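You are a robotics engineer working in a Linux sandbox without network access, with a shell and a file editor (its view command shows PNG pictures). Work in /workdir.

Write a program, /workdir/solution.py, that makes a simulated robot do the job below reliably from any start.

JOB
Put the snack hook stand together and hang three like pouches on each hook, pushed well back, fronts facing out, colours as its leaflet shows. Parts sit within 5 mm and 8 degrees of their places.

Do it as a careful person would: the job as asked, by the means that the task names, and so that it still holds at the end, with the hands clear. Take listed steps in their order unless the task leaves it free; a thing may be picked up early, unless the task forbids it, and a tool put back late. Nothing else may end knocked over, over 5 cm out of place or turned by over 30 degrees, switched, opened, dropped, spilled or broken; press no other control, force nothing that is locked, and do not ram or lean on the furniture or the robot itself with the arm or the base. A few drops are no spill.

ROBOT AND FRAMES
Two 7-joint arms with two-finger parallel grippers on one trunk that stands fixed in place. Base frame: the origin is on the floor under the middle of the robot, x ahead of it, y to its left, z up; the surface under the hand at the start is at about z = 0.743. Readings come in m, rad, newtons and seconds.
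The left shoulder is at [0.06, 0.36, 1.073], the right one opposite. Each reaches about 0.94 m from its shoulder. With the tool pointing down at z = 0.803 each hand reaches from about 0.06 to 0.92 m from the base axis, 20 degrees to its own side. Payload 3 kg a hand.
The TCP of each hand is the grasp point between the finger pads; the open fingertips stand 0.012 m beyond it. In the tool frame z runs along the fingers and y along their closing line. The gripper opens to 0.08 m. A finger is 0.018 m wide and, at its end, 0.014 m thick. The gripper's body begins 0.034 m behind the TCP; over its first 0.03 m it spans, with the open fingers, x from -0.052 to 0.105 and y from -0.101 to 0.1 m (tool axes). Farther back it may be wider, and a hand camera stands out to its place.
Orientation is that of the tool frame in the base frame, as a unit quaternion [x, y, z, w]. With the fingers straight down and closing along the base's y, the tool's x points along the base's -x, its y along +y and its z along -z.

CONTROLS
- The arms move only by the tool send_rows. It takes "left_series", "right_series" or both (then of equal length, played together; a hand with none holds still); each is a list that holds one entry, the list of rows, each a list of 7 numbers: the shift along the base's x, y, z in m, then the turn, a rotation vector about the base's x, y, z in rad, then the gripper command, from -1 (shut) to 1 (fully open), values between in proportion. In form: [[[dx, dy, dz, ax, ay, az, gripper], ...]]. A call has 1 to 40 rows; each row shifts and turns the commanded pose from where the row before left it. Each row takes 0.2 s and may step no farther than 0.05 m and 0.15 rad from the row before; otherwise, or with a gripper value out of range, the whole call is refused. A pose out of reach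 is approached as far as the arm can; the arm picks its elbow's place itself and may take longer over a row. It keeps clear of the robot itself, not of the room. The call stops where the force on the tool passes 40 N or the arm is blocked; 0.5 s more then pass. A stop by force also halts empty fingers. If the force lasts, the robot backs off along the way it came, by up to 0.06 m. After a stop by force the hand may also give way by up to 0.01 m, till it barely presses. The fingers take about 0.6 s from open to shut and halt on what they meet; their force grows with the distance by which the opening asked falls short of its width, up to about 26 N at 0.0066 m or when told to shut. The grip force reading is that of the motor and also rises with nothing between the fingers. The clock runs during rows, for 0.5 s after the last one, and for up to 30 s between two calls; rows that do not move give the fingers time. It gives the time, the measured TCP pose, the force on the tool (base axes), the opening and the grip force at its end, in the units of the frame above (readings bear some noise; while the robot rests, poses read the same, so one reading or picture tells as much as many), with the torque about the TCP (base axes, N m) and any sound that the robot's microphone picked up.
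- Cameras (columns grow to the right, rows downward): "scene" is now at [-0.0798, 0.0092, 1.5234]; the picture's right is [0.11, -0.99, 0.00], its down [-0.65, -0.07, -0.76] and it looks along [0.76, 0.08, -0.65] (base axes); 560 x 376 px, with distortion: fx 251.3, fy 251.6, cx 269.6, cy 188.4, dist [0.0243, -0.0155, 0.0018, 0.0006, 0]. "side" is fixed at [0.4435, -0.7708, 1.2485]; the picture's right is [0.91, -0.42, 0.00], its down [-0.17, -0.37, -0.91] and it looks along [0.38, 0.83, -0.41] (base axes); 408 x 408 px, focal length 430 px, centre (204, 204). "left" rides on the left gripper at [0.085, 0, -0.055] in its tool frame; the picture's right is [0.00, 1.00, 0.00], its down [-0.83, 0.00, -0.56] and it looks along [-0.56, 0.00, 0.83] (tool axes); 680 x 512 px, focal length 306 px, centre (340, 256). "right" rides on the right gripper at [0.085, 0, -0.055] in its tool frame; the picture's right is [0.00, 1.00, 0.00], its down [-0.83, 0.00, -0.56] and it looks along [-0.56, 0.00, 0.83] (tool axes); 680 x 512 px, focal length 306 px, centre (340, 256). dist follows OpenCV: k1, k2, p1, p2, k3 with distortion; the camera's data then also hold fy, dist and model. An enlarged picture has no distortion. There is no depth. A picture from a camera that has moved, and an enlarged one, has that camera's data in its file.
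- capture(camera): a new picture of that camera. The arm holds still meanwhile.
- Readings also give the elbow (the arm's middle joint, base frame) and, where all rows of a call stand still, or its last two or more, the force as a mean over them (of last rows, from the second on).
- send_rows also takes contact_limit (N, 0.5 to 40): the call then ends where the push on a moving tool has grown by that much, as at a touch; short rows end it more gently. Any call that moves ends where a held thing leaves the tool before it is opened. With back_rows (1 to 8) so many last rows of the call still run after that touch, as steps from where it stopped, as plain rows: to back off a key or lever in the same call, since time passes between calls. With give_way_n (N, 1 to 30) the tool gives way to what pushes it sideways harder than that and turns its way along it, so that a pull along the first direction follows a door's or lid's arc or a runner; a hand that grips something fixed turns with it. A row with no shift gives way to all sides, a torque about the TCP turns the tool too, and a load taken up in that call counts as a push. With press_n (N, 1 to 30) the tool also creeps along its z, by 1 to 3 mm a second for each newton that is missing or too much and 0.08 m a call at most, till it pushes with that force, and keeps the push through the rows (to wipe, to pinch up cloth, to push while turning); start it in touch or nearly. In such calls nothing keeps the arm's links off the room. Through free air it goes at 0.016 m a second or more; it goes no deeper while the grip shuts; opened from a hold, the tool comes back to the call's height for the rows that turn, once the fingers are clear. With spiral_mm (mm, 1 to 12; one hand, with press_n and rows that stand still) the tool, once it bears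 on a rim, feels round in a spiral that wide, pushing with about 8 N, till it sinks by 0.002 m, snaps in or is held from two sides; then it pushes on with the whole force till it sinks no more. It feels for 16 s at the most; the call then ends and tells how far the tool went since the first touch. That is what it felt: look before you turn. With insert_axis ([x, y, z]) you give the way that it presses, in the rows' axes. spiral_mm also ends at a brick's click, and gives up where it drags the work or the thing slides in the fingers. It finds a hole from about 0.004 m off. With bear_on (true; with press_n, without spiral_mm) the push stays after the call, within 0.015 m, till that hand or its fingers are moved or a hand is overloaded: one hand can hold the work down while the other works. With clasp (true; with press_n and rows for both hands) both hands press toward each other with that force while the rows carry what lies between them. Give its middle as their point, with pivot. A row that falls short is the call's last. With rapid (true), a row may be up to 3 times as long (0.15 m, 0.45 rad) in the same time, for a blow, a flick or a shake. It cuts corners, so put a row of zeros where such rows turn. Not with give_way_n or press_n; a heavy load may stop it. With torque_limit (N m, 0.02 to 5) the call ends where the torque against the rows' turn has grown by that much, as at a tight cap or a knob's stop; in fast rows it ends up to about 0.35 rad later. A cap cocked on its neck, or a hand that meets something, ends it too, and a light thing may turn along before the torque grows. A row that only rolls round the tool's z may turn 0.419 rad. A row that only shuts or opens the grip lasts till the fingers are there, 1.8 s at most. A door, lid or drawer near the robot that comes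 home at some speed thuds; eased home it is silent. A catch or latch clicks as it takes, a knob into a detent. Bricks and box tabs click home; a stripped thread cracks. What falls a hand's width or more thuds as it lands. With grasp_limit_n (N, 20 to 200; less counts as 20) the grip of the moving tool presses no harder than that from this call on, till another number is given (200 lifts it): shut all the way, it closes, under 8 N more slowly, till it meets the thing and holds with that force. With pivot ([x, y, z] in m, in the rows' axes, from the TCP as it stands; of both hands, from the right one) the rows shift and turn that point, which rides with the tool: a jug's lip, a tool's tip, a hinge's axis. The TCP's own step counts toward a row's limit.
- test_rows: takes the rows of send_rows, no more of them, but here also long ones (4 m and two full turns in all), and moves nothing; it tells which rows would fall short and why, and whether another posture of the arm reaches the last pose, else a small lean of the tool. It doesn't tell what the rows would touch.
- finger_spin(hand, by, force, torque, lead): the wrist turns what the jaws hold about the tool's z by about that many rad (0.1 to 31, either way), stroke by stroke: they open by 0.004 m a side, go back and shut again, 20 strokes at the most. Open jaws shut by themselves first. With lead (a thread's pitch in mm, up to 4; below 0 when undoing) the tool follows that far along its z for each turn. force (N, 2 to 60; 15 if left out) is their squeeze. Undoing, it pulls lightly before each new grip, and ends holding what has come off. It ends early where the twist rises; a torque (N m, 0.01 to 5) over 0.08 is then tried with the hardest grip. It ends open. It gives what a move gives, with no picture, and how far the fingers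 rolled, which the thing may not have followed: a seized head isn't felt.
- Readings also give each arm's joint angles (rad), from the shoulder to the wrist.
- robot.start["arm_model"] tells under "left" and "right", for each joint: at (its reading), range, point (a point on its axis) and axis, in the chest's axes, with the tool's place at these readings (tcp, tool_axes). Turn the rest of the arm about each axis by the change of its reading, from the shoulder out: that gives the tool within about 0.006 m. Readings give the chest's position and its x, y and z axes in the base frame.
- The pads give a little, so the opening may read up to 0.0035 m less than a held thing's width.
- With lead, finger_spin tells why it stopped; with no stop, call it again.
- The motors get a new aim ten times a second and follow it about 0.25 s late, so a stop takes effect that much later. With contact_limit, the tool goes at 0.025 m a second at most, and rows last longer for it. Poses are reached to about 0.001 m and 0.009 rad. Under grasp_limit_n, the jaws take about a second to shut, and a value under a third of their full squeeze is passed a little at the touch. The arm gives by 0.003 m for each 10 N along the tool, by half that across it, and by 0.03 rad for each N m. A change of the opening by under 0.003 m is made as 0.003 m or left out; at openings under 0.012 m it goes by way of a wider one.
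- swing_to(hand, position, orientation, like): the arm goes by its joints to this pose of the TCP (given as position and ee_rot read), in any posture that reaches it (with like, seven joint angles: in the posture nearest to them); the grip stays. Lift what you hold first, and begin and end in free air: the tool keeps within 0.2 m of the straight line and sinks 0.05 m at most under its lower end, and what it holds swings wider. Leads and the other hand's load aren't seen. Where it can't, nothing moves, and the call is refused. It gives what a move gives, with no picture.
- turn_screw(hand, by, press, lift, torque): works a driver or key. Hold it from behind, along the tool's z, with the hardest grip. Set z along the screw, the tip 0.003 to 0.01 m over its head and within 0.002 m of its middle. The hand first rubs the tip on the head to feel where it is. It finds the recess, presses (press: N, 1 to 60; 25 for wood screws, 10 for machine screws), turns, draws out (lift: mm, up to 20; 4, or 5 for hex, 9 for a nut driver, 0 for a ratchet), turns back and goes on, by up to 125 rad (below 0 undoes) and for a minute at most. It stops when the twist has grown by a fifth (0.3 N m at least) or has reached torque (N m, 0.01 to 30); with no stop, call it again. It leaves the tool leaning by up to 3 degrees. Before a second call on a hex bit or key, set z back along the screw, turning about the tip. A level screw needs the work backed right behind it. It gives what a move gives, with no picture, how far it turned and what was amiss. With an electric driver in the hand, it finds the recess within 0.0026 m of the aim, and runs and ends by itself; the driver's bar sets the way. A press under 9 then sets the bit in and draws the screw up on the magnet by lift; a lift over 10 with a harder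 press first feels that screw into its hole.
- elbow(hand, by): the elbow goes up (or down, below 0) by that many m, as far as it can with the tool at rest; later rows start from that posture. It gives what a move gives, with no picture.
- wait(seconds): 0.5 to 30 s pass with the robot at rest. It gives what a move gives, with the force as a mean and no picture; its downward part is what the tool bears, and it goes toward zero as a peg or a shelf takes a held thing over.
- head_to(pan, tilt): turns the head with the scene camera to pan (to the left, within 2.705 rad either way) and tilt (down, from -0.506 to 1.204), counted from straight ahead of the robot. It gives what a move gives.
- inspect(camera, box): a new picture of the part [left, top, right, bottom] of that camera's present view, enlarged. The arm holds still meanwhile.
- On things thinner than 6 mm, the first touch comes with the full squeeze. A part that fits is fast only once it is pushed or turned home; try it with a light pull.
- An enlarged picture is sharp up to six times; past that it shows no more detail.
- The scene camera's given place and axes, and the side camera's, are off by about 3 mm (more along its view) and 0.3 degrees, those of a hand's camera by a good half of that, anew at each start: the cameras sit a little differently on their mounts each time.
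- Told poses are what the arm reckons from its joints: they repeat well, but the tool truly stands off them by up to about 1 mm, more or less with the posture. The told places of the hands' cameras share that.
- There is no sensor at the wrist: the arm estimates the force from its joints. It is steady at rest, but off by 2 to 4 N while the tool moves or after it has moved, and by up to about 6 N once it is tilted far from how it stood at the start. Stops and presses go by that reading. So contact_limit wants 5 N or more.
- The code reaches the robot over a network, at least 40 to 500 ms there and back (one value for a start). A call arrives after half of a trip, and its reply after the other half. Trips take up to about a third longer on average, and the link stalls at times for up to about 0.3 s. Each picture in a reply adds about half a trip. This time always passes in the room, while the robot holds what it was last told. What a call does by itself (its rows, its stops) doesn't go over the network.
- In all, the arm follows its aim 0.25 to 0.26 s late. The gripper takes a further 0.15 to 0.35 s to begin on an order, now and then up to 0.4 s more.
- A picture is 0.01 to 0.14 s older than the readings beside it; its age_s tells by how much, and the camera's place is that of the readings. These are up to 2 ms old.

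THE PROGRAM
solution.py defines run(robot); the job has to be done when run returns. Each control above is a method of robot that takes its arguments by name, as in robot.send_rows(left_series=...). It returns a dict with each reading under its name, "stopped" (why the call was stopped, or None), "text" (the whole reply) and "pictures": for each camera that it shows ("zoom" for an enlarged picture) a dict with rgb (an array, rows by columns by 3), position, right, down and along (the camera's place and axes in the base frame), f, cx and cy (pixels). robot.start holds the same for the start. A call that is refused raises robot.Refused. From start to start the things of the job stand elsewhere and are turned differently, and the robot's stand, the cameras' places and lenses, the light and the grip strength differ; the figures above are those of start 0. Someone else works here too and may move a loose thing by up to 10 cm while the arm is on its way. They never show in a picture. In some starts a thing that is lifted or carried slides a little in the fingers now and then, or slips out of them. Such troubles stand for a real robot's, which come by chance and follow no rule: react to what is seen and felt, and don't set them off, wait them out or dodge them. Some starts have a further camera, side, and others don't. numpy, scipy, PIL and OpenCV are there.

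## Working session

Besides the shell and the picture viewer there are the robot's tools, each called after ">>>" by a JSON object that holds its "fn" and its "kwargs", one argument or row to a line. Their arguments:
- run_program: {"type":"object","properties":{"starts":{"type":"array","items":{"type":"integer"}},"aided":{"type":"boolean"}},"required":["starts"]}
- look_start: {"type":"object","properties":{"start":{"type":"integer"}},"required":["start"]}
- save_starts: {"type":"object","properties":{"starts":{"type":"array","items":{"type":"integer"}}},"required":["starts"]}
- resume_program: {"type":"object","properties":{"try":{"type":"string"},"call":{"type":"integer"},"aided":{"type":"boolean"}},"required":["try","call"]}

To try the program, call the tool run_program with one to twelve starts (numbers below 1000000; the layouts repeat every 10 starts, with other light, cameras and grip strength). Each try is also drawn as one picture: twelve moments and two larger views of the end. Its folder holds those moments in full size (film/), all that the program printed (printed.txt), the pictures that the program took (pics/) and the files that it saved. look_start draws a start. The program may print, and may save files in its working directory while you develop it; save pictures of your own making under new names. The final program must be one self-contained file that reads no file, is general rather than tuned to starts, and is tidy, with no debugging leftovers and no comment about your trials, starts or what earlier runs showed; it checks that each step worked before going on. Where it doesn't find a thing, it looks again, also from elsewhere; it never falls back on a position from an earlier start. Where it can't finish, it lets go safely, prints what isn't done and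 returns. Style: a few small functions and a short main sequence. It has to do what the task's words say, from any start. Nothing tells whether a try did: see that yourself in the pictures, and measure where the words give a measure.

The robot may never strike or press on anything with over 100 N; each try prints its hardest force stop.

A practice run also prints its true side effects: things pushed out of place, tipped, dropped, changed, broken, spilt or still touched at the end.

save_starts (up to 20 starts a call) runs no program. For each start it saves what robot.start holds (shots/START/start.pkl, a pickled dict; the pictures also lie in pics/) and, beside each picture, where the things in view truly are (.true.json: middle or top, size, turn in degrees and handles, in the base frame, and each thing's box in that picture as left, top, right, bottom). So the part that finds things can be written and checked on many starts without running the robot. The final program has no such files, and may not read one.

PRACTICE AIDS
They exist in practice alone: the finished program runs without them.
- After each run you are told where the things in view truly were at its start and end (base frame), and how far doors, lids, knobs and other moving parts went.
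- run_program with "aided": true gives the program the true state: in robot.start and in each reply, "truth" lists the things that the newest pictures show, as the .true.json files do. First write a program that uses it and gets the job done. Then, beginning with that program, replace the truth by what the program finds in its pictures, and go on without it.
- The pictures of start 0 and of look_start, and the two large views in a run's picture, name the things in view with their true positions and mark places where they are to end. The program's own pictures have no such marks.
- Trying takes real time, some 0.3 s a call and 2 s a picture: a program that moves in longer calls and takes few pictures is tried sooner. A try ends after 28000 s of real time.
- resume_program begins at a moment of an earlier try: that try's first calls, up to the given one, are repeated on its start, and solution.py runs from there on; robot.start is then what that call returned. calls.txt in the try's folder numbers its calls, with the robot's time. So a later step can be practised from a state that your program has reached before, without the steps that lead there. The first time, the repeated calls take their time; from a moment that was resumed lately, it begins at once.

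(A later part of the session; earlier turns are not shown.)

```bash
cd /workdir && cat src/f_job.py
```

```text
# ---------------------------------------------------------------- the job

BAR_PLACE = at(50, 0, 184)
HOOK_SAG = at(-2, 0, -1, pitch=-5)
POUCH_DEPTHS = (17, 39, 61)
NUDGES = np.array([(0, 0), (0, 0), (1, 1), (1, -1), (-1, 1), (-1, -1)])
VIEWPOINTS = ((0, 0), (-60, -120), (40, 100))
TRIES = 4


def hanging(hook, depth):
    """The pose of a pouch that hangs that far out on the hook."""
    return at(*carry(hook.pose, (-depth, 0, -4.6)), yaw_of(hook.pose))


def tip_watch(hook):
    return lookout(carry(hook.pose, (-105, 0, 5)), yaw_of(hook.pose) - 30, 330, 36)


class Job(Bench):
    def __init__(self, robot):
        super().__init__(robot)
        self.colours = None

    def stock(self, shape):
        return [thing for thing in self.things if thing.shape is shape]

    def overlook(self, hand, ahead=0, outward=0):
        ahead += 90 * bool(hand.load)
        self.travel(hand, lookout((770 + ahead, 50 + hand.sign * (280 + outward), self.table), 0, 500, 0))

    def survey(self, height_doubt=0):
        """Finds the base, and with it all that is mounted on it."""
        for viewpoint in VIEWPOINTS:
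            for hand in self.hands:
                self.overlook(hand, *viewpoint)
            views = self.both()
            for guess in search(BASE, views, self.table, (-200, 350), step=12):
                pose = refit(BASE, guess, views, (6, 4, height_doubt, 0, 0, 1))
                for thing in self.things:
                    if thing.mounted:
                        thing.pose = pose @ inv(self.base.pose) @ thing.pose
                self.base.pose = pose
                return
        raise Trouble("the base was not found")

    def get_bearings(self):
        """Calibrates the cameras, finds the base, feels its height and finds the table's edges."""
        for hand in (self.right, self.left):
            self.overlook(hand)
            hand.calibrate()
        self.survey(8)
        touches = [self.base.pose @ tiptoe(-40, 50, 8, lean) for lean in range(0, 26, 5)]
        touch = max(touches, key=lambda pose: min(hand.slack(pose), 10))
        hand.grip(10)
        self.travel(hand, at(z=25) @ touch)
        felt, before = hand.feel(at(z=-9) @ touch, 20), self.base.pose
        self.table = spot(hand.pose)[2] - 8 - 12
        hand.rise(40)
        hand.grip(80)
        self.survey()
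        if not (felt and near(before, self.base.pose, 25, 10)):
            raise Trouble("the base was not felt")
        guesses = [at(x, spot(self.base.pose)[1], self.table) for x in range(400, 601, 50)]
        self.top = Thing(TOP, ranked(TOP, guesses, self.both(), (20, 50, 0, 0, 0, 4))[0][0])

    def read_leaflet(self):
        votes = Counter()
        for y in (-150, -350, 50):
            self.travel(self.right, lookout((1000, y, self.table + 90), 0, 480, 20))
            votes += leaflet_votes(self.right.look())
            for colours, count in votes.most_common(1):
                if count >= max(2, 0.7 * sum(votes.values())):
                    self.colours = colours
                    return
        raise Trouble("the leaflet could not be read")

    def find_parts(self, rack, shape=None, slots=()):
        """A thing that stands on the left, and the parts in its slots."""
        for viewpoint in VIEWPOINTS:
            self.overlook(self.left, *viewpoint)
            for pose in search(rack, [self.left.look()], self.table, (0, 750)):
                view = self.left.look(carry(pose, (0, 0, 40)), 110, [Thing(rack, pose)])
                fits = [fit(shape, pose @ slot, [view], (1.5, 2, 0, 0, 0, 1)) for slot in slots]
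                if not slots or any(score > shape.proof + 0.1 for _, score in fits):
                    return [Thing(rack, pose), *(Thing(shape, pose @ slot) for slot in slots)]
        raise Trouble(f"the {rack.name} was not found")

    def find_pouches(self):
        """The carton and its pouches, row by row from the front right."""
        for ahead, aside in VIEWPOINTS:
            self.travel(self.right, lookout((770 + ahead, -260 + aside, self.table + 100), 20, 380, 0))
            views = [self.right.look()]
            pouches = [Thing(shape, pose) for shape in POUCHES.values()
                       for pose in search(shape, views, self.table + 104, (-600, 0), 3)[:3]]
            if len(pouches) == len(CELLS):
                spots = np.array([spot(thing.pose) for thing in pouches])
                carton = at(*spots.mean(0), np.median([yaw_of(thing.pose) for thing in pouches]))
                cells = np.array([spot(carton @ cell) for cell in CELLS])
                _, order = linear_sum_assignment(norm(cells[:, None] - spots, axis=2))
                carton = at(*np.median(spots[order] - cells, axis=0)) @ carton
                return [Thing(CARTON, carton), Thing(BANNER, carton),
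                        *(Thing(pouches[index].shape, carton @ cell) for index, cell in zip(order, CELLS))]
        raise Trouble("not all pouches were found")

    def take_stock(self):
        self.things = [self.base, *self.find_pouches(), *self.find_parts(BAR),
                       *self.find_parts(HOLDER, UPRIGHT, [at(0, y, 12) for y in (-30, 30)]),
                       *self.find_parts(REST, HOOK, [at(0, y, 27, pitch=-2) for y in (50, 0, -50)])]

    def too_far(self, base):
        """By how much a base at that pose has to come nearer for the hands to work on it."""
        work = ((self.left, at(50, SOCKETS[0], 8), UPRIGHT), (self.left, BAR_PLACE, BAR),
                (self.left, BAR_PLACE @ at(0, SEATS[2], 8), HOOK), (self.right, at(-32, SEATS[0], 182), POUCHES["red"]))
        return next(way for way in range(-150, 600, 5) if all(
            hand.slack(at(-way) @ base @ place @ shape.usual[0].pose) > 10 for hand, place, shape in work))

    def clasp(self, hand, way):
        """The hand's pose against the side of the base that stays free all along that way, if any."""
        for tip, x, skew in product((0, 8, 16), (32, -58), (0, -6, -12, 8)):
            tool = (at(x, 165 * hand.sign, 2, skew * hand.sign, roll=tip * hand.sign)
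                    @ hold(-47, 0, 12, spin=90 * hand.sign))
            poses = [at(z=3) @ pose @ tool for pose in way]
            if (all(map(hand.reaches, poses)) and self.clear(hand.bodies(poses, 80), 2, self.base)
                    and self.clear(hand.bodies(poses[:1], 80), 2)):
                return [way[0] @ tool]
        return []

    def slide_base(self):
        """Slides the base to just within reach and toward the middle, if there is room for that."""
        base = self.base.pose
        for most, share in product((200, 60, 30), (1, 0.7, 0.4, 0)):
            aside, turn = share * (80 - spot(base)[1]), -share * yaw_of(base)
            nearer = np.clip(self.too_far(at(y=aside) @ base @ at(yaw=turn)) + 10, -most, most)
            way = [at(-part * nearer, part * aside) @ base @ at(yaw=part * turn) for part in np.linspace(0, 1, 7)]
            tools = [tool for hand in self.hands for tool in self.clasp(hand, way)]
            if len(tools) == 2 and self.clear([Thing(BASE, at(z=7) @ pose) for pose in way[1:]], 6, self.base):
                break
        else:
            return False
        for hand, tool in zip(self.hands, tools):
            self.travel(hand, at(z=60) @ tool)
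        refit(BASE, base, self.both(), (2, 2, 0, 0, 0, 1))
        for hand, tool in zip(self.hands, tools):
            hand.feel(tool, 30)
            hand.rise(2)
        self.left.slide_with(self.right, spot(base), spot(way[-1] - base), turn)
        self.survey()
        return True

    def stroke(self):
        """A hand and its pose behind the base's rear edge, or failing that, in front of a socket."""
        base = self.base.pose
        for lean, hand in product(range(-5, 46), self.hands):
            push = tiptoe(89, 0, 0, lean, spin=180)
            if hand.slack(base @ push) > 5:
                return hand, push, 36 if lean > 0 else 80, True
        hand = self.left if yaw_of(base) < 14 else self.right
        for lean in range(11):
            push = hold(27, 135 * hand.sign, 34, lean=lean, spin=-90)
            if hand.slack(base @ push) > 6:
                return hand, push, 45, False
        raise Trouble("the base is out of reach")

    def rake_base(self):
        """Draws the base a little nearer with one hand."""
        base, (hand, push, length, on_table) = self.base, self.stroke()
        self.travel(hand, at(z=70) @ base.pose @ push, 0)
        base.pose = refit(BASE, base.pose, [hand.look()], (4, 4, 0, 0, 0, 2))
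        hand.feel(at(z=2 if on_table else 6) @ base.pose @ push)
        length = min(length, self.too_far(base.pose) + 15)
        turn = (spot(base.pose)[1] - 60) / 10 - yaw_of(base.pose)
        goal = base.pose @ at(-length, yaw=np.clip(turn, -length / 12, length / 12) * on_table)
        hand.move(at(z=1) @ goal @ inv(base.pose) @ hand.pose, 6)
        hand.move(goal @ at(6, 0, 40) @ push, 12)
        hand.rise(50)
        guess = goal @ at(5) if on_table else base.pose @ at(-12, yaw=8 * hand.sign)
        base.pose = refit(BASE, guess, [hand.look()], (8, 5, 0, 0, 0, 4))

    def draw_base_near(self):
        """Brings the base within reach, but keeps it back from the table's edge."""
        if self.too_far(self.base.pose) < -45:
            self.slide_base()
        for moves in range(16):
            if self.too_far(self.base.pose) <= 0:
                return self.survey() if moves else None
            if not self.slide_base():
                self.rake_base()
        raise Trouble("the base would not come near")

    def account_for(self, thing, *hints):
        if not thing.sure and not any(hand.load for hand in self.hands):
            self.track_down(thing, hints)

    def seat(self, thing, place, support, gap, focus, radius, doubt):
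        """Lowers the held part from that gap into its place on the support."""
        hand, focus = self.left, carry(place, focus)

        def look(guess, doubt):
            views = self.both(focus, radius, [Thing(thing.shape, guess)])
            if not any([register(view, support.shape, support.pose, spot(guess)) for view in views]):
                raise Trouble(f"the {support.shape.name} is not where it was")
            for view in views:
                view.screens[-1] = support
            return refit(thing.shape, guess, views, doubt)

        hand.move(at(z=gap) @ place @ hand.grasp, 20)
        for nudge in NUDGES * (1.5 + self.setbacks):
            hand.grasp = inv(look(thing.pose, doubt)) @ hand.pose
            hand.trim(place @ at(*nudge, gap - 5) @ hand.grasp)
            hand.move(place @ at(*nudge, -6) @ hand.grasp, 3, contact_limit=7)
            if spot(thing.pose - place)[2] < 7:
                hand.release(14, 50)
                thing.pose, thing.sure = look(place, (2, 2, 2, 1, 3, 1)), True
                return
            hand.move(at(z=gap) @ place @ hand.grasp, 10)
        raise Trouble(f"the {thing.shape.name} would not go home")

    def mount(self, thing, place, watch, support, gap, *seating):
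        def seated():
            middle = at(*thing.shape.pivot)
            return thing.sure and any(near(pose @ middle, place @ middle, 9, 8) for pose in thing.twins())

        self.account_for(thing, place)
        if not seated():
            self.fetch(thing, place @ at(-50, 0, gap), watch)
            self.seat(thing, place, support, gap, *seating)
        if not seated():
            thing.sure = False
            raise Trouble(f"the {thing.shape.name} does not sit right")
        thing.pose, thing.mounted = place, True

    def mount_upright(self, index):
        place = self.base.pose @ at(50, SOCKETS[index], 8)
        watch = lookout(carry(place, (0, 0, 40)), 55, 420, 16)
        self.mount(self.stock(UPRIGHT)[index], place, watch,
                   Thing(BASE_EDGES, self.base.pose), 55, (0, 0, 50), 80, (3, 2, 3, 0.3, 1.5, 0))

    def rake_bar(self, bar):
        """Draws the cross bar nearer with the foot of the upright that is still to be mounted."""
        hand, rake, (x, y, _) = self.left, self.stock(UPRIGHT)[1], bar.middle()
        ground, foot = at(x, y, self.table, (yaw_of(bar.pose) + 90) % 180 - 90), at(45, 0, 10, pitch=-30)
        self.account_for(rake)
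        self.fetch(rake, ground @ at(z=50) @ foot, self.right.pose)
        bar.sure = False
        for step in (at(), at(865 - x), at(880 - x, 0, 50)):
            hand.move(ground @ step @ foot @ hand.grasp, 5, contact_limit=8)

    def bring_bar_near(self):
        bar, = self.stock(BAR)
        if bar.sure and not self.left.load:
            self.examine(bar)
        self.account_for(bar)
        if norm(bar.middle() - self.left.shoulder) > 948 - 10 * self.setbacks:
            self.rake_bar(bar)
        else:
            self.make_ready(bar)

    def mount_bar(self):
        place = self.base.pose @ BAR_PLACE
        watch = lookout(spot(place), 50, 420, 35)
        self.mount(*self.stock(BAR), place, watch,
                   Thing(POSTS, self.base.pose), 36, (0, -40, 30), 150, (2, 3, 3, 1.5, 0, 0.5))

    def mount_hook(self, index):
        (bar,), hook = self.stock(BAR), self.stock(HOOK)[index]
        place = bar.pose @ at(0, SEATS[index], 8)
        watch = lookout(carry(place, (0, 0, 12)), yaw_of(place) + 30, 340, 33)
        self.mount(hook, place, watch, bar, 38, (-30, 0, 25), 75, (1.5, 3, 3, 2, 1, 0))
        hook.pose = place @ HOOK_SAG

    def thread(self, pouch, hook):
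        """Brings the held pouch round to the hook's tip and slips its hole over it."""
        hand, base, rod = self.right, self.base.pose, hook.pose

        def onto(*point):
            return at(*carry(rod, point), yaw_of(base)) @ hand.grasp

        def look():
            return self.both(carry(rod, (-110, -10, 0)), 55, [Thing(pouch.shape, pouch.pose)])

        hand.move(onto(-145, -18, 10), 30)
        try:
            views = look()
            rod = refit(TIP, rod, views, (3, 0, 0, 0, 2, 1.5))
            views[0].screens.pop()
            held = refit(HEADERS[pouch.shape.tint], pouch.pose, views[:1], (0, 7, 7, 8, 0, 0))
            hand.grasp = inv(level(held)) @ hand.pose
            hand.trim(onto(-120, 0, 7.5))
            for point in ((-105, 0, 5.5), (-93, 0, 2.5), (-80, 0, 1.5)):
                if hand.move(onto(*point), 4, contact_limit=8):
                    raise Trouble("the pouch caught on the hook")
            refit(TIP, rod, look(), (2, 0, 0, 0, 1, 1))
        except Trouble:
            hand.move(onto(-145, 0, 6) if hand.load else at(z=30) @ hand.pose, 8)
            raise
        hand.move(onto(-80, 0, -2), 3)
        hand.release(8, 30)

    def push_back(self, pouch, hook, depth):
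        """Pushes the pouch along the hook, with a finger on either side of the rod."""
        hand, place = self.left, hanging(hook, depth)

        def along(x, z):
            return at(*carry(hook.pose, (x, 0, z)), yaw_of(place)) @ hold(lean=20)

        self.travel(self.right, lookout(spot(place), yaw_of(place) + 55, 450, 15))
        hand.grip(24)
        self.travel(hand, along(-135, 12), 0)
        hand.trim(along(-120, 8))
        pouch.sure = False
        hand.move(along(-depth - 13.6, 8), 5, contact_limit=8)
        hand.move(along(-depth - 65, 35), 15)
        self.travel(hand, tip_watch(hook), 0)
        views = self.both(carry(place, pouch.shape.pivot), 85, self.known())
        pouch.pose = refit(pouch.shape, place, views, (2.5, 2, 1.5, 2, 2, 3))
        if not near(pouch.pose, place, 11, 20):
            raise Trouble("the pouch did not slide back")
        pouch.sure = pouch.mounted = True

    def hang_pouch(self, pouch):
        hook = self.stock(HOOK)[self.colours.index(pouch.shape.tint)]
        row = sum(other.mounted for other in self.stock(pouch.shape))
        on_hook = [hanging(hook, depth) for depth in range(POUCH_DEPTHS[row], 105, 12)]
        self.account_for(pouch, *on_hook)
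        if not (pouch.sure and any(near(pouch.pose, pose, 12, 45) for pose in on_hook)):
            self.fetch(pouch, self.base.pose @ at(-95, -215, 215), tip_watch(hook))
            self.thread(pouch, hook)
        self.push_back(pouch, hook, POUCH_DEPTHS[row])

    def last_look(self):
        middle = carry(self.base.pose, (0, 0, 150))
        self.travel(self.left, lookout(middle, yaw_of(self.base.pose), 330, 25))
        for shape in POUCHES.values():
            front = min(self.stock(shape), key=lambda pouch: spot(pouch.pose)[0])
            refit(shape, front.pose, [self.left.look(middle, 120, self.known(front))], (3, 2, 2, 2, 2, 3))

    def free_fingers(self):
        """Opens the fingers that have shut on nothing or on the wrong thing, and draws them up."""
        for hand in self.hands:
            if hand.last_grip and not hand.load:
                hand.release(10, 35)

    def regroup(self):
        self.free_fingers()
        if self.things and (self.setbacks > 1 or not self.right.load):
            self.survey()

    def let_go(self):
        """Sets what a hand still holds on a free spot."""
        self.free_fingers()
        for hand, attitude in product(self.hands, ANYHOW):
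            for place in self.places(hand.load, attitude) if hand.load else ():
                tool = place @ hand.grasp
                if hand.load and tilt_of(tool) > 115 and self.suits(hand, at(z=5) @ tool, hand.last_grip):
                    self.put_down(hand, place)

    def clear_hands(self):
        self.let_go()
        for hand in self.hands:
            self.stand_aside(hand)

    def building_steps(self):
        yield "finding the base", self.get_bearings
        yield "reading the leaflet", self.read_leaflet
        yield "finding the parts", self.take_stock
        yield "drawing the base within reach", self.draw_base_near
        yield "the right upright", partial(self.mount_upright, 0)
        yield "bringing the cross bar within reach", self.bring_bar_near
        yield "the left upright", partial(self.mount_upright, 1)
        yield "the cross bar", self.mount_bar
        for index, name in ((2, "right"), (1, "middle"), (0, "left")):
            yield f"the {name} hook", partial(self.mount_hook, index)

    def left_over(self):
        return [thing for thing in self.things if isinstance(thing.shape, Part) and not thing.mounted]

    def attempt(self, name, step):
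        for self.setbacks in range(TRIES):
            try:
                if self.setbacks:
                    self.regroup()
                step()
                return True
            except (Trouble, self.left.robot.Refused) as trouble:
                print(f"Trouble with {name}: {trouble}")
        return False


def run(robot):
    job = Job(robot)
    done = all(job.attempt(name, step) for name, step in job.building_steps())
    for _ in range(3 if done else 0):
        for pouch in job.left_over():
            if not job.attempt("a " + pouch.shape.name, partial(job.hang_pouch, pouch)):
                job.attempt("letting go", job.let_go)
    done = done and not job.left_over() and job.attempt("the last look", job.last_look)
    job.attempt("clearing the hands", job.clear_hands)
    missing = ", ".join(thing.shape.name for thing in job.left_over()) or "the stand"
    print("Done." if done else "Not done: " + missing)
```

```bash
cd /workdir && cat src/a_head.py src/b_things.py; cat rep.sh rep2.sh seg.sh ed.py
```

```text
"""Builds the snack hook stand and hangs three like pouches on each of its hooks.

Lengths are in mm and angles in degrees. A pose is a 4 x 4 matrix in the base frame.
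A thing's own x axis points away from the robot, its y to the left and its z up.
"""
from collections import Counter, namedtuple
from functools import cache, partial
from itertools import islice, product

import cv2
import numpy as np
from numpy.linalg import inv, norm
from scipy.optimize import linear_sum_assignment
from scipy.spatial.transform import Rotation


class Trouble(Exception):
    """A step did not work."""


# ---------------------------------------------------------------- poses

def at(x=0.0, y=0.0, z=0.0, yaw=0.0, pitch=0.0, roll=0.0):
    pose = np.eye(4)
    if yaw or pitch or roll:
        pose[:3, :3] = Rotation.from_euler("ZYX", [yaw, pitch, roll], degrees=True).as_matrix()
    pose[:3, 3] = x, y, z
    return pose


def hold(x=0.0, y=0.0, z=0.0, lean=0.0, tip=0.0, spin=0.0):
    """A tool pointing down. Lean brings its wrist toward the robot, tip to the right;
    spin swings its camera from the robot's side round to the right."""
    return at(x, y, z, pitch=-lean, roll=tip) @ at(yaw=spin, pitch=180)


def tiptoe(x, y, z, lean, spin=0):
    """A tool whose fingertips stand at that height."""
    return hold(x, y, z + 12 * np.cos(np.radians(lean)) + 9 * abs(np.sin(np.radians(lean))), lean, spin=spin)


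def lookout(point, heading, distance, lean):
    """The tool pose whose camera faces the point from that distance."""
    return at(*point, yaw=heading) @ hold(lean=lean) @ at(0.562 * distance - 85, 0, 55 - 0.827 * distance)


def spot(pose):
    return pose[:3, 3]


def yaw_of(pose):
    return np.degrees(np.arctan2(-pose[0, 1], pose[1, 1]))


def tilt_of(pose):
    return np.degrees(np.arccos(np.clip(pose[2, 2], -1, 1)))


def level(pose):
    return at(*spot(pose), yaw_of(pose))


def carry(pose, points):
    return np.asarray(points) @ pose[:3, :3].T + spot(pose)


def turn_between(start, end):
    return Rotation.from_matrix(end[:3, :3] @ start[:3, :3].T).as_rotvec()


def near(one, other, distance, angle):
    return (norm(spot(one) - spot(other)) <= distance
            and np.degrees(norm(turn_between(one, other))) <= angle)


# ---------------------------------------------------------------- things

Grip = namedtuple("Grip", "pose width opening squeeze", defaults=[80])


class Shape:
    """A tint and a body of boxes: middle x, y, z, then half sizes. Bulges are boxes without edges.
    Proof is the least score at which it counts as seen."""

    def __init__(self, name, tint, boxes, hole=0, bulges=(), proof=0.3):
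        self.name, self.tint, self.hole, self.edged, self.proof = name, tint, hole, len(boxes), proof
        self.boxes, self.pivot = np.array([*boxes, *bulges], float), np.zeros(3)
        self.radius = norm(abs(self.boxes[:, :3]) + self.boxes[:, 3:], axis=1).max()

    def outline(self, width, count, eye=None):
        """Pairs of points just inside and outside the edges. Given an eye, only those of the
        silhouette, and the edges of steel blocks that are in sight."""
        rng = np.random.default_rng(0)
        share = self.boxes[:self.edged, 3:].ravel() ** 0.8
        box, axis = np.divmod(rng.choice(share.size, count, p=share / share.sum()), 3)
        middle, half, along = self.boxes[box, :3], self.boxes[box, 3:], np.eye(3)[axis]
        out = rng.choice([-1, 1], (count, 3)) * (1 - along)
        edge = middle + half * (out + along * rng.uniform(-0.9, 0.9, (count, 1)))
        step = width * rng.uniform(0.2, 1, (count, 1))
        pairs = np.array([edge - np.minimum(step, half) * out, edge + step * out])
        if eye is not None:
            crease = self.hides(eye, edge + 0.2 * out, np.inf)
            across = np.cross(along, edge - eye)
            across *= step * np.sign((across * out).sum(1, keepdims=True)) / norm(across, axis=1, keepdims=True)
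            pairs = np.where(crease[:, None], [edge - across, edge + across], pairs)
            glinting = (self.tint == "steel") & (np.median(half, axis=1) > 2) & ~self.hides(eye, edge + 0.2 * out, 1)
            pairs = pairs[:, glinting | ~crease]
        if self.hole:
            angle = np.linspace(0, 2 * np.pi, count // 8, endpoint=False)
            ring = np.column_stack([0 * angle, np.cos(angle), np.sin(angle)])
            step = np.minimum(step[:len(ring)], self.hole)
            pairs = np.hstack([pairs, [ring * (self.hole + step), ring * (self.hole - step)]])
        return pairs

    def hides(self, eye, points, depth):
        """Which rays from the eye through the points meet the body within that depth."""
        rays = (points - eye)[:, None] + 1e-9
        middle, half = (self.boxes[:, :3] - eye) / rays, self.boxes[:, 3:] / abs(rays)
        enter, leave = (middle - half).max(2), (middle + half).min(2)
        return ((enter < leave) & (enter < depth) & (leave > 0)).any(1)

    def bounds(self, pose):
        """Middles and half sizes of the upright boxes that enclose its boxes at that pose."""
        return carry(pose, self.boxes[:, :3]), self.boxes[:, 3:] @ abs(pose[:3, :3]).T

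    def lowest(self, pose):
        return np.subtract(*self.bounds(pose))[:, 2].min()


class Part(Shape):
    """A shape that gets picked up: by a usual grip where it stands, by a handle (the best first) where
    it has fallen. Its first box is the main one, and its twins are the moves that leave it the same.
    Set down with a tilt up to its sway, it rights itself; beyond that it topples by its fall."""

    def __init__(self, name, tint, boxes, usual, handles, twins=(at(),), sway=0, fall=90, **details):
        super().__init__(name, tint, boxes, **details)
        self.usual, self.handles, self.twins, self.pivot = usual, handles, twins, self.boxes[0, :3]
        topple = at(roll=fall) if self.boxes[0, 3] > self.boxes[0, 4] else at(pitch=fall)
        self.attitudes = {"ready": at(), "standing": at(), "on one side": topple, "on the other": inv(topple)}
        self.sways = [at(pitch=pitch) for pitch in {0, -sway, sway}]
        self.peek = at(-60, 10, 80) if self.hole else at(-35, 0, 80)


class Thing:
    """A shape at a pose. It is not sure while it is handled or missing."""

    def __init__(self, shape, pose):
        self.shape, self.pose, self.home = shape, pose, pose
        self.sure, self.mounted = True, False

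    def middle(self):
        return carry(self.pose, self.shape.pivot)

    def twins(self):
        return sorted((self.pose @ twin for twin in self.shape.twins), key=lambda pose: -pose[0, 0])

    def hides(self, eye, points, depth):
        return self.shape.hides(carry(inv(self.pose), eye), carry(inv(self.pose), points), depth)

    def within(self, support, margin):
        middle, half = self.shape.bounds(inv(support.pose) @ self.pose)
        top = support.shape.boxes[0]
        return (abs(middle - top[:3]) + half < top[3:] - margin)[:, :2].all()

    def apart(self, other, gap):
        middle, half = other.shape.bounds(inv(self.pose) @ other.pose)
        boxes = self.shape.boxes[:, None]
        return (abs(boxes[..., :3] - middle) > boxes[..., 3:] + half + gap).any(2)

    def meets(self, other, gap):
        if norm(spot(self.pose) - spot(other.pose)) > self.shape.radius + other.shape.radius + gap:
            return False
        apart = self.apart(other, gap)
        return not (apart.all() or (apart | other.apart(self, gap).T).all())


@cache
def gripper(opening):
    fingers = [(0, side * (opening / 2 + y), z, half_x, half_y, half_z) for side in (-1, 1)
               for y, z, half_x, half_y, half_z in ((7, 2.5, 9, 7, 9.5), (18, -21, 11, 10, 14))]
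    body = [(0, 0, -70, 21, 102, 36), (0, 0, -113, 18, 92, 9), (-41, 0, -65, 11, 30, 17), (0, 0, -185, 50, 50, 79)]
    camera = [(91, 0, -67, 17, 16, 17), (50, 0, -80, 30, 16, 10)]
    return Shape("gripper", None, fingers + body + camera)


def pads(opening):
    return Shape("finger pad", "black",
                 [(0.2, side * (opening / 2 + 5), 2.55, 8.85, 4.67, 7.45) for side in (-1, 1)])


def handles(axis, width, points, squeeze=80):
    """The grips from all round that close along that axis on one of the points."""
    turn = {"x": at(yaw=90), "y": at(), "z": at(roll=90)}[axis]
    return [Grip(at(*point) @ turn @ hold(lean=lean, spin=spin), width, min(width + 22, 80), squeeze)
            for point, lean, spin in product(points, range(-180, 180, 9), (0, 180))]


def pouch(tint):
    pinch = hold(0, -18, -4, tip=18, spin=90) @ at(z=-12)
    return Part(tint + " pouch", tint, [(0, 0, -43, 1, 33, 57)], hole=6, bulges=[(0, 0, -62, 9.5, 20, 25)], fall=96,
                usual=[Grip(at(z=-100, pitch=-lean) @ at(z=100) @ pinch, 1.8, 28) for lean in range(7)],
                handles=handles("y", 66, [(0, 0, -42), (0, 0, -80)], squeeze=14)
                + handles("x", 1.8, [(0, -19, -4), (0, 19, -4)]) + handles("y", 66, [(0, 0, 0)], squeeze=6))


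SOCKETS = (-135, 135)
SEATS = (80, 0, -80)
CELLS = [at(x, y) for x in (-55, 0, 55) for y in (-73, 0, 73)]
TABLE = Shape("table", None, [(800, 0, -50, 2000, 2000, 50)])
TOP = Shape("table top", "blue", [(350, 0, -15, 350, 650, 15)])
LINK = Shape("arm", None, [(0, 0, 0, 60, 105, 60)])
HOLDER = Shape("holder", "wood", [(0, 0, 6, 35, 60, 6)] + [(0, y, 24, 14, 14, 12) for y in (-30, 30)])
REST = Shape("hook rest", "wood", [(-20, 0, 4, 40, 75, 4), (0, 0, 26, 2.5, 75, 19)])
CARTON = Shape("carton", "wood", [(0, 0, -90, 70, 114, 14)])
BANNER = Shape("carton's banner", "red", [(-70, 0, -90, 3, 114, 14)])
BASE = Shape("base", "grey", [(0, 0, 4, 75, 150, 4)] + [(50, y, 23, 11.5, 11.5, 15) for y in SOCKETS])
BASE_EDGES = Shape("base", "steel", BASE.boxes, proof=0.55)
POSTS = Shape("pair of uprights", "black", [(50, y, 123, 8, 8, 85) for y in SOCKETS], proof=0.35)
UPRIGHT = Part("upright", "black", [(0, 0, 100, 8, 8, 100)],
               usual=[Grip(hold(z=188, lean=32), 16, 36)],
               handles=handles("y", 16, [(0, 0, 180), (0, 0, 150), (0, 0, 110)]),
               twins=[at(0, 0, z, yaw, 0, roll) for yaw in (0, 90, 180, 270) for z, roll in ((0, 0), (200, 180))],
               proof=0.35)
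BAR = Part("cross bar", "red", [(0, 0, 14.1, 2.5, 124, 11.9)]
           + [(0, y, 13.75, 11.5, 11.5, 13.75) for y in SOCKETS]
           + [(0, y + lug, 29, 2.5, 1.5, 3) for y in SEATS for lug in (-15, 15)],
           usual=[Grip(hold(z=22, tip=-14, spin=-90), 4.8, 30)],
           handles=handles("y", 34.6, [(0, y, 32) for y in (0, 80, -80)])
           + handles("y", 23, [(9, y, 14) for y in SOCKETS])
           + handles("z", 23.8, [(0, y, 14) for y in SEATS]) + handles("x", 4.8, [(0, y, 14) for y in SEATS]),
           twins=[at(), at(yaw=180)], sway=18, proof=0.45)
HOOK = Part("hook", "steel", [(-49.5, 0, 0, 44, 1.4, 1.4), (0, 0, 20.3, 5.75, 11, 1.7)]
            + [(x, 0, 6.5, 1.4, 11, 12.5) for x in (-4.35, 4.35)]
            + [(-93 - x, 0, 0.4 * x, 1.25, 1.3, 1.3) for x in np.arange(1.25, 12, 2.5)],
            usual=[Grip(hold(z=23, tip=-22, spin=-90), 11.3, 30)],
            handles=handles("x", 11.3, [(0, 0, 19), (0, -8, 12), (0, 8, 12)])
            + handles("y", 22, [(0, 0, 10)]) + handles("z", 28, [(0, 0, 8)])
            + [grip for axis in "yz" for grip in handles(axis, 2.8, [(-30, 0, 0), (-75, 0, 0)])],
            sway=18, proof=0.5)
TIP = Shape("hook's tip", "steel", [(-75.5, 0, 0, 17.5, 1.4, 1.4), *HOOK.boxes[4:]], proof=0.55)
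POUCHES = {tint: pouch(tint) for tint in ("green", "red", "yellow")}
HEADERS = {tint: Shape(tint + " pouch", tint, [(0, 0, -4, 1, 33, 18)], hole=6, bulges=[(0, 0, -50, 1.2, 33, 32)])
           for tint in POUCHES}
#!/bin/bash
for r in runs/$1; do echo "== $r $(grep -c REACH $r/printed.txt) reach $(grep -c stand_aside $r/printed.txt) aside $(grep -c untwist $r/printed.txt) untwist"; grep -E '!!|^Trouble|^Not|^Done|^Plan|^Failed|^Traceback|Error' $r/printed.txt | grep -vE "REACH|survey base|RANK.* search |register base|find_parts|thread hook|last_look" | sed -E '/^(FIT|RANK)/s/ at \[[^]]*\]( d \[[^]]*\])?//; s/  */ /g; s/\[ /[/g; s/\(the readings are.*//; s/; the commanded pose.*//; s/ F\[.*INJECTED.*/ INJ/' | grep -v "slipped out" | cut -c1-${2:-150}; done
#!/bin/bash
grep -E '!!|^Trouble|^Not|^Done|^Plan|^Failed|^Traceback|Error|^==|RANK.*examine' runs/$1/printed.txt | grep -vE "REACH|survey base|RANK.* search |^FIT|^RANK.*track_down|^RANK.*sightings" | sed -E 's/  */ /g; s/\[ /[/g; s/\(the readings are.*//; s/; the commanded pose.*//; s/ F\[.*INJECTED.*/ INJ/; s/ F\[.*STOP !!stopped in row [0-9]* \([a-z]* hand\)//; s/(examine [a-z ]*) [0-9]*s ([0-9.]*) [-0-9. ]* at/\1 \2/; s/([0-9])\.[0-9]?([] ])/\1\2/g; s/Trouble with [^:]*:/T:/' | grep -v "slipped out" | uniq | cut -c1-${2:-140}
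#!/bin/bash
# seg.sh run from to : log lines between calls
awk -v a=$2 -v b=$3 '/^  #/{n=substr($1,2)+0} n>=a && n<=b' runs/$1/printed.txt | sed -E 's/ J\[[^]]*\]//; s/  */ /g; s/\[ /[/g; s/\(the readings are.*//' | grep -v '^ *$' | cut -c1-${4:-170}
def sub(f,a,b,n=1):
    import glob
    p=glob.glob('/workdir/src/%s*.py'%f)[0] if len(f)==1 else '/workdir/'+f
    s=open(p).read(); assert s.count(a)>=1 and (n==0 or s.count(a)==n),(f,a[:60],s.count(a)); open(p,'w').write(s.replace(a,b))

def between(f,a,b,new):
    import glob
    p=glob.glob('/workdir/src/%s*.py'%f)[0] if len(f)==1 else '/workdir/'+f
    s=open(p).read(); i=s.index(a); j=s.index(b,i) if b else len(s); open(p,'w').write(s[:i]+new+s[j:])
```

```bash
cd /workdir && ./rep2.sh 040_start115 150 | tail -60; echo; ./rep2.sh 040_start111 170
```

```text
== finding the base #0 0s
== reading the leaflet #22 25s
== finding the parts #26 31s
== drawing the base within reach #34 33s
== the right upright #67 97s
== bringing the cross bar within reach #91 132s
Plan #102 10s cross bar left w35 from [875 326 14] tilt 0 tool 9 -> [620 300] yaw 180 tilt 0 tool 9
 #115 184s L shift/put_down/travel n9 p[677 305 852]: the held thing left the tool
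== the left upright #138 230s
== the cross bar #159 274s
Plan #163 5s cross bar left w35 from [710 302 36] tilt 5 tool 5 -> [620 300] yaw 0 tilt 0 tool 0
== the right hook #215 378s
== the middle hook #243 414s
== the left hook #272 454s
== pouch 1 red 0 #300 492s
 #321 528s R attempt/hang_pouch/thread n7 p[649 54 927] INJ
== pouch 2 green 0 #386 646s
 #405 672s R attempt/hang_pouch/thread n10 p[643 134 928] INJ
Plan #430 10s green pouch right w2 from [641 75 56] tilt 2 tool 2 -> [660 -75] yaw 0 tilt 0 tool 0
== pouch 3 yellow 0 #498 861s
 #514 889s R hang_pouch/fetch/travel n3 p[666 -142 954]: the held thing left the tool
Plan #539 16s yellow pouch left w66 from [580 -93 9] tilt 97 tool 52 -> [620 -75] yaw -150 tilt 0 tool 45
 #549 977s L shift/take/grip n3 p[579 -93 749]: the held thing left the tool
T: stopped in row 3 (left hand): the held thing left the tool
Plan #573 15s yellow pouch left w66 from [582 -94 8] tilt 97 tool 12 -> [580 75] yaw -89 tilt 96 tool 11
 #587 1068s L shift/put_down/travel n16 p[578 75 788] INJ
Plan #616 12s yellow pouch right w66 from [586 67 9] tilt 96 tool 5 -> [580 150] yaw -89 tilt 96 tool 2
T: the grasp missed the yellow pouch
Failed pouch 3 yellow 0
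== pouch 4 green 0 #628 1164s
 #652 1197s R hang_pouch/thread/trim n3 p[671 153 931 ] INJ
Plan #679 13s green pouch left w2 from [657 166 56] tilt 1 tool 17 -> [620 300] yaw 0 tilt 0 tool 17
T: the grasp missed the green pouch
Plan #715 13s green pouch right w66 from [569 180 9] tilt 96 tool 33 -> [620 0] yaw -89 tilt 0 tool 62
T: the grasp missed the green pouch
Plan #754 15s green pouch left w66 from [572 177 9] tilt 95 tool 7 -> [580 150] yaw -89 tilt 96 tool 3
 #763 1476s L shift/take/grip n3 p[606 191 751]: the held thing left the tool
T: stopped in row 3 (left hand): the held thing left the tool
Failed pouch 4 green 0
== pouch 5 yellow 0 #765 1479s
 #788 1513s R hang_pouch/thread/trim n1 p[681 -5 931] INJ
Plan #818 12s yellow pouch left w66 from [574 74 12] tilt 93 tool 48 -> [620 75] yaw -119 tilt 0 tool 45
 #828 1613s L shift/take/grip n3 p[573 75 752 ]: the held thing left the tool
T: stopped in row 3 (left hand): the held thing left the tool
Plan #852 16s yellow pouch left w66 from [615 -40 7] tilt 94 tool 32 -> [620 -75] yaw -119 tilt 0 tool 62
 #862 1698s L shift/take/grip n3 p[614 -41 750]: the held thing left the tool
T: stopped in row 3 (left hand): the held thing left the tool
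Plan #889 13s yellow pouch left w66 from [571 71 9] tilt 96 tool 51 -> [620 75] yaw -119 tilt 0 tool 45
T: the grasp missed the yellow pouch
Failed pouch 5 yellow 0
Not done: time cap

== finding the base #0 0s
T: the base was not felt
== reading the leaflet #41 56s
== finding the parts #43 59s
== drawing the base within reach #51 61s
T: the base is out of reach
Failed drawing the base within reach
Not done: 15
```

```bash
cd /workdir && cat build.py; cat dev/hook.py | head -150
```

```text
# build.py final | dev [drop=pouch:1,hook:.5] [salt=n] [until=name|count] [resume=run:call] [extra=file]
import sys,glob,pickle,base64,ast
src=''.join(open(f).read() for f in sorted(glob.glob('/workdir/src/*.py')))
if sys.argv[1]!='final':
    src+=open('/workdir/dev/hook.py').read(); o=dict(a.split('=') for a in sys.argv[2:])
    if 'drop' in o: src+="CFG['drop'] = %r\n"%{k:float(v) for k,v in (x.split(':') for x in o['drop'].split(','))}
    for k in ('salt','cap','fails'):
        if k in o: src+="CFG[%r] = %s\n"%(k,o[k])
    if 'until' in o: src+="CFG['until'] = %r\n"%(int(o['until']) if o['until'].isdigit() else o['until'])
    if 'resume' in o:
        run,n=o['resume'].split(':'); f=open(glob.glob(f'/workdir/runs/{run}/states.pkl')[0],'rb')
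        while (st:=pickle.load(f))['n']!=int(n): pass
        print('resume',st['step'],st['tag']); src+="CFG['resume'] = pickle.loads(base64.b64decode(%r))\n"%base64.b64encode(pickle.dumps(st))
    if 'extra' in o: src+=open(o['extra']).read()
ast.parse(src); open('/workdir/solution.py','w').write(src); print(src.count('\n'),'lines')


# ================= development wrapper (not part of the final program)
import pickle, traceback, sys, time, base64, zlib
np.set_printoptions(precision=1, suppress=True, linewidth=200)
CFG = dict(drop={}, salt=0, resume=None, until=None, cap=2600)
class _Cap(Exception): pass
_S = dict(n=0, t=0, pic=0, job=None, plan={})
def _six(T): return np.r_[spot(T), Rotation.from_matrix(T[:3, :3]).as_euler('ZYX', degrees=True)]
_ROWS = {'upright': 30, 'bar': 26, 'hook': 24, 'pouch': 30}
class _Robot:
    def __init__(s, r): s.r = r; s.start = r.start; s.Refused = r.Refused
    def raw(s, name, kw):
        if _S['t'] - _S.setdefault('t0', s.start.get('t', 0)) > CFG['cap']: raise _Cap()
        r = getattr(s.r, name)(**kw); _S['n'] += 1; _S['t'] = r.get('t', _S['t']); return r
    def inject(s, h, kw):
        hand = getattr(_S['job'], h); rows = kw[h + '_series'][0]
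        if not hand.load or not np.abs(np.array(rows)[:, :3]).sum(): return
        kind = hand.load.shape.name.split()[-1]; key = id(hand.load), _S.get('step')
        if key not in _S['plan']: _S['plan'][key] = int(_S['rng'].integers(4, _ROWS[kind])) if _S['rng'].random() < CFG['drop'].get(kind, 0) else 10 ** 6
        k = _S['plan'][key]; _S['plan'][key] -= len(rows)
        if k >= len(rows): return
        _S['plan'][key] = 10 ** 6; g = min(hand.last_grip.width + 12, 80) / 40 - 1
        new = rows[:k] + [[*r[:6], g] for r in rows[k:k + 6]]
        s.raw('send_rows', {**kw, h + '_series': [new[:40]]})
        s.raw('send_rows', {h + '_series': [[[0] * 6 + [g]] * 4]})
        r = s.raw('wait', dict(seconds=0.5)); r['stopped'] = 'INJECTED: the held thing left the tool'; return r
    def __getattr__(s, name):
        def call(**kw):
            h = 'left' if 'left_series' in kw else 'right'
            r = (name == 'send_rows' and s.inject(h, kw)) or s.raw(name, kw)
            for p in (r.get('pictures') or {}).values():
                p['truth'] = r.get('truth') or []; p['n'] = _S['n']
            if name == 'test_rows' and 'short' in r['text']: print('  #%d test %s' % (_S['n'], r['text'][:260]))
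            if name == 'send_rows':
                rows = kw[h + '_series'][0]
                who = [f.name for f in traceback.extract_stack()[:-2] if f.name not in ('main', 'run', '<module>', '_run', 'move', 'follow')][-3:]
                print('  #%d %.0fs %s %s n%d p%s F%s w%.1f J%s' % (_S['n'], _S['t'], h[0].upper(), '/'.join(who), len(rows), 1000 * np.array(r[h + '_position']), np.array(r[h + '_force']), 1000 * r[h + '_grip_width'], np.array(r[h + '_joint angles'])),
                      ('STOP ' + ('touch' if 'changed by as much' in r['stopped'] else '!!' + r['stopped'])) if r['stopped'] else '', '!!REACH ' + r['text'].split('as far as the arm can:')[1].split('\n')[0][:150] if 'out of reach' in r['text'] else '')
            if name == 'swing_to': print('  #%d untwist' % _S['n'], kw['hand'])
            return r
        return call
_vi = View.__init__
def _vinit(self, picture, shift=0.0, white=1.0, screens=()):
    _vi(self, picture, shift, white, screens)
    self.truth, self.n, self.white = picture.get('truth', []), picture.get('n', 0), white
    self.meta = {k: v for k, v in picture.items() if k not in ('rgb', 'truth')}; self.shift = shift
View.__init__ = _vinit
_NAMES = {'base': 'base', 'upright': 'upright', 'cross': 'cross', 'hook': 'display', 'green': 'pea snack', 'red': 'haw', 'yellow': 'peanut', "hook's": 'display'}
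_MID = {'base': (0, 0, 19), 'upright': (0, 0, 100), 'cross': (0, 0, 16), 'display': (-50, 0, 8)}
def _key(shape): return _NAMES.get(shape.name.split()[0]) if shape.name != 'hook rest' else None
def _truths(shape, views):
    out = {}; key = _key(shape)
    for v in views:
        for t in v.truth:
            if key and key in t['name']:
                c = 1000 * np.array(t['centre']); y = t['yaw'] + 90
                if key == 'upright': y = (y + 45) % 90 - 45
                if key == 'cross': y = (y + 90) % 180 - 90
                T = at(*c, y, pitch=-t['tilt'] * (key == 'display' and t['tilt'] < 15)) @ at(*-np.array(_MID.get(key, (0, 0, -43))))
                out[tuple(np.round(c / 8))] = (T, t['tilt'], c)
    return list(out.values())
def _err(shape, pose, views):
    T = _truths(shape, views)
    if not T: return ''
    m = carry(pose, _MID.get(_key(shape), (0, 0, -43))); t, tilt, c = min(T, key=lambda t: norm(t[2] - m))
    if tilt > 15 or tilt_of(pose) > 15: return 'errc%s tilt %d/%d yaw %d/%d' % (m - c, tilt_of(pose), tilt, yaw_of(pose), yaw_of(t)) + ' !!OFF' * bool(norm(m - c) > 5 or (abs(tilt - tilt_of(pose)) > 10 and shape is not UPRIGHT))
    mid = at(z=100) if shape.name == 'upright' else at(-100) if 'tip' in shape.name else np.eye(4)
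    e = _six(inv(t @ mid) @ pose @ mid)
    if shape.name in ('upright', 'cross bar'): e[3] = (e[3] + 45) % 90 - 45
    return 'err%s tilt %d' % (e, tilt) + ' !!OFF' * bool(norm(e[:3]) > 4.5 or abs(e[3:]).max() > 5)
def _dump(kind, shape, views, **kw):
    _S['pic'] += 1
    pk = lambda s: (s.name, s.tint, s.boxes, s.hole)
    pickle.dump(dict(kind=kind, shape=pk(shape), who=[f.name for f in traceback.extract_stack()[:-2] if f.name != 'refit'][-3:], truths=_truths(shape, views), table=_S['job'].table,
                     views=[dict(meta=v.meta, shift=v.eye - 1000 * np.array(v.meta['position']), white=v.white, n=v.n, truth=v.truth, screens=[(pk(s.shape), s.pose) for s in v.screens]) for v in views], **kw), _S['log'])
    _S['log'].flush()
_fit, _ranked = fit, ranked
def fit(shape, guess, views, doubt, wary=False):
    pose, score = _fit(shape, guess, views, doubt, wary)
    if _S.get('in'): return pose, score
    _dump('fit', shape, views, guess=guess, doubt=doubt, pose=pose, score=score)
    print('FIT %d %s %s %.2f' % (_S['pic'], [f.name for f in traceback.extract_stack()[:-1] if f.name not in ('refit', 'look')][-1], shape.name, score), 'at', _six(pose), 'd', _six(inv(guess) @ pose), _err(shape, pose, views))
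    return pose, score
def ranked(shape, guesses, views, doubt):
    _S['in'] = 1; t0 = time.time(); guesses = list(guesses)
    try: found = _ranked(shape, guesses, views, doubt)
    finally: _S['in'] = 0
    _dump('ranked', shape, views, guesses=guesses, doubt=doubt, found=found)
    print('RANK %d' % _S['pic'], traceback.extract_stack()[-2].name, shape.name, '%.0fs' % (time.time() - t0), ' '.join('%.2f' % s for _, s in found[:5]), *(('at', _six(found[0][0]), _err(shape, found[0][0], views)) if found else ()))
    return found
_plan = Bench.plan_shift
def _plan_shift(self, thing):
    t0 = time.time(); _save('plan', thing); r = _plan(self, thing)
    if not r: print('Plan #%d STIR' % _S['n'], thing.shape.name, _six(inv(self.base.pose) @ thing.pose @ at(*thing.shape.pivot)).round()); return r
    hand, pose, grip, place = r
    print('Plan #%d %.0fs %s %s w%.0f from %s tilt %d tool %d -> %s yaw %d tilt %d tool %d' % (_S['n'], time.time() - t0, thing.shape.name, hand.side, grip.width, thing.middle().round() - (0, 0, round(self.table)), tilt_of(pose), 180 - tilt_of(pose @ grip.pose), carry(place, thing.shape.pivot)[:2].round(), yaw_of(place), tilt_of(place), 180 - tilt_of(place @ grip.pose)))
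    return r
Bench.plan_shift = _plan_shift
_SHAPES = [BASE, CARTON, HOLDER, REST, BAR, UPRIGHT, HOOK, *POUCHES.values(), BANNER]
def _save(tag, thing=None):
    j = _S['job']; ix = lambda t: j.things.index(t) if t else None
    st = dict(n=_S['n'], tag=tag, thing=ix(thing), step=_S.get('step'), table=j.table, top=j.top and j.top.pose, colours=j.colours, base=j.base.pose,
              things=[(_SHAPES.index(t.shape), {k: v for k, v in vars(t).items() if k != 'shape'}) for t in j.things],
              hands=[dict(opening=h.opening, offset=h.offset, white=h.white, grasp=h.grasp, last_grip=h.last_grip and tuple(h.last_grip), lens_pose=h.lens_pose, lens=h.lens and h.lens.meta, load=ix(h.load), pose=h.pose, width=h.width) for h in j.hands])
    pickle.dump(st, _S['states']); _S['states'].flush()
def _load(j, st):
    j.table, j.colours, j.base.pose = st['table'], st['colours'], st['base']; j.top = Thing(TOP, st.get('top', at(530, 70, j.table)))
    for i, d in st['things']:
        t = j.base if i == 0 else Thing(_SHAPES[i], at()); vars(t).update(d); j.things.append(t)
    for h, d in zip(j.hands, st['hands']):
        vars(h).update(d); h.load = None if d['load'] is None else j.things[d['load']]
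        h.last_grip = d['last_grip'] and Grip(*d['last_grip'])
        h.lens = d['lens'] and View({**d['lens'], 'rgb': np.zeros((512, 680, 3))})
    _S['n'] = st['n']
_regroup = Job.regroup
def _rg(self): _save('regroup'); print('Regroup #%d' % _S['n']); _regroup(self)
Job.regroup = _rg
def _step(job, name, step):
    st = CFG['resume']
    if st:
        if st['step'] != name: return True
        CFG['resume'] = None
        if st['tag'] == 'regroup': job.regroup()
    _S['step'] = name; _save('step'); print('== %s #%d %.0fs' % (name, _S['n'], _S['t']))
    if job.attempt(name, step): return True
    print('Failed', name); _S['fails'] = _S.get('fails', 0) + 1
    if _S['fails'] >= CFG.get('fails', 1): raise _Cap()
    job.attempt('let go', job.let_go)
def _run(robot, job):
    done = True
    for name, step in job.building_steps():
        if not done and not ('hook' in name and job.stock(BAR)[0].mounted): break
        done = _step(job, name, step) and done
        if CFG['until'] == name: done = False; break
    for k in range(2 if done else 0):
        for p in job.left_over():
            _step(job, 'pouch %d %s %d' % (job.things.index(p) - 2, p.shape.tint, k), partial(job.hang_pouch, p))
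            if CFG['until'] == job.things.index(p) - 2: return
    done = done and not job.left_over() and _step(job, 'last look', job.last_look)
    job.attempt('clear', job.clear_hands)
    print('Done.' if done else 'Not done:', len(job.left_over()))
def run(robot):
    _S['log'] = open('fits.pkl', 'wb'); _S['states'] = open('states.pkl', 'wb')
    _S['rng'] = np.random.default_rng([CFG['salt'], zlib.crc32(robot.start['pictures']['scene']['rgb'].tobytes()) if 'scene' in (robot.start.get('pictures') or {}) else 0])
    if 'mix' in CFG['drop']: CFG['drop'] = [dict(pouch=.7), dict(hook=1, pouch=.5), dict(upright=1, bar=1, hook=1, pouch=.3)][int(_S['rng'].integers(3))]; print(CFG['drop'])
    robot = _Robot(robot); job = _S['job'] = Job(robot)
    if CFG['resume']: _load(job, CFG['resume'])
    try: _run(robot, job)
    except _Cap: print('Not done: time cap')
```

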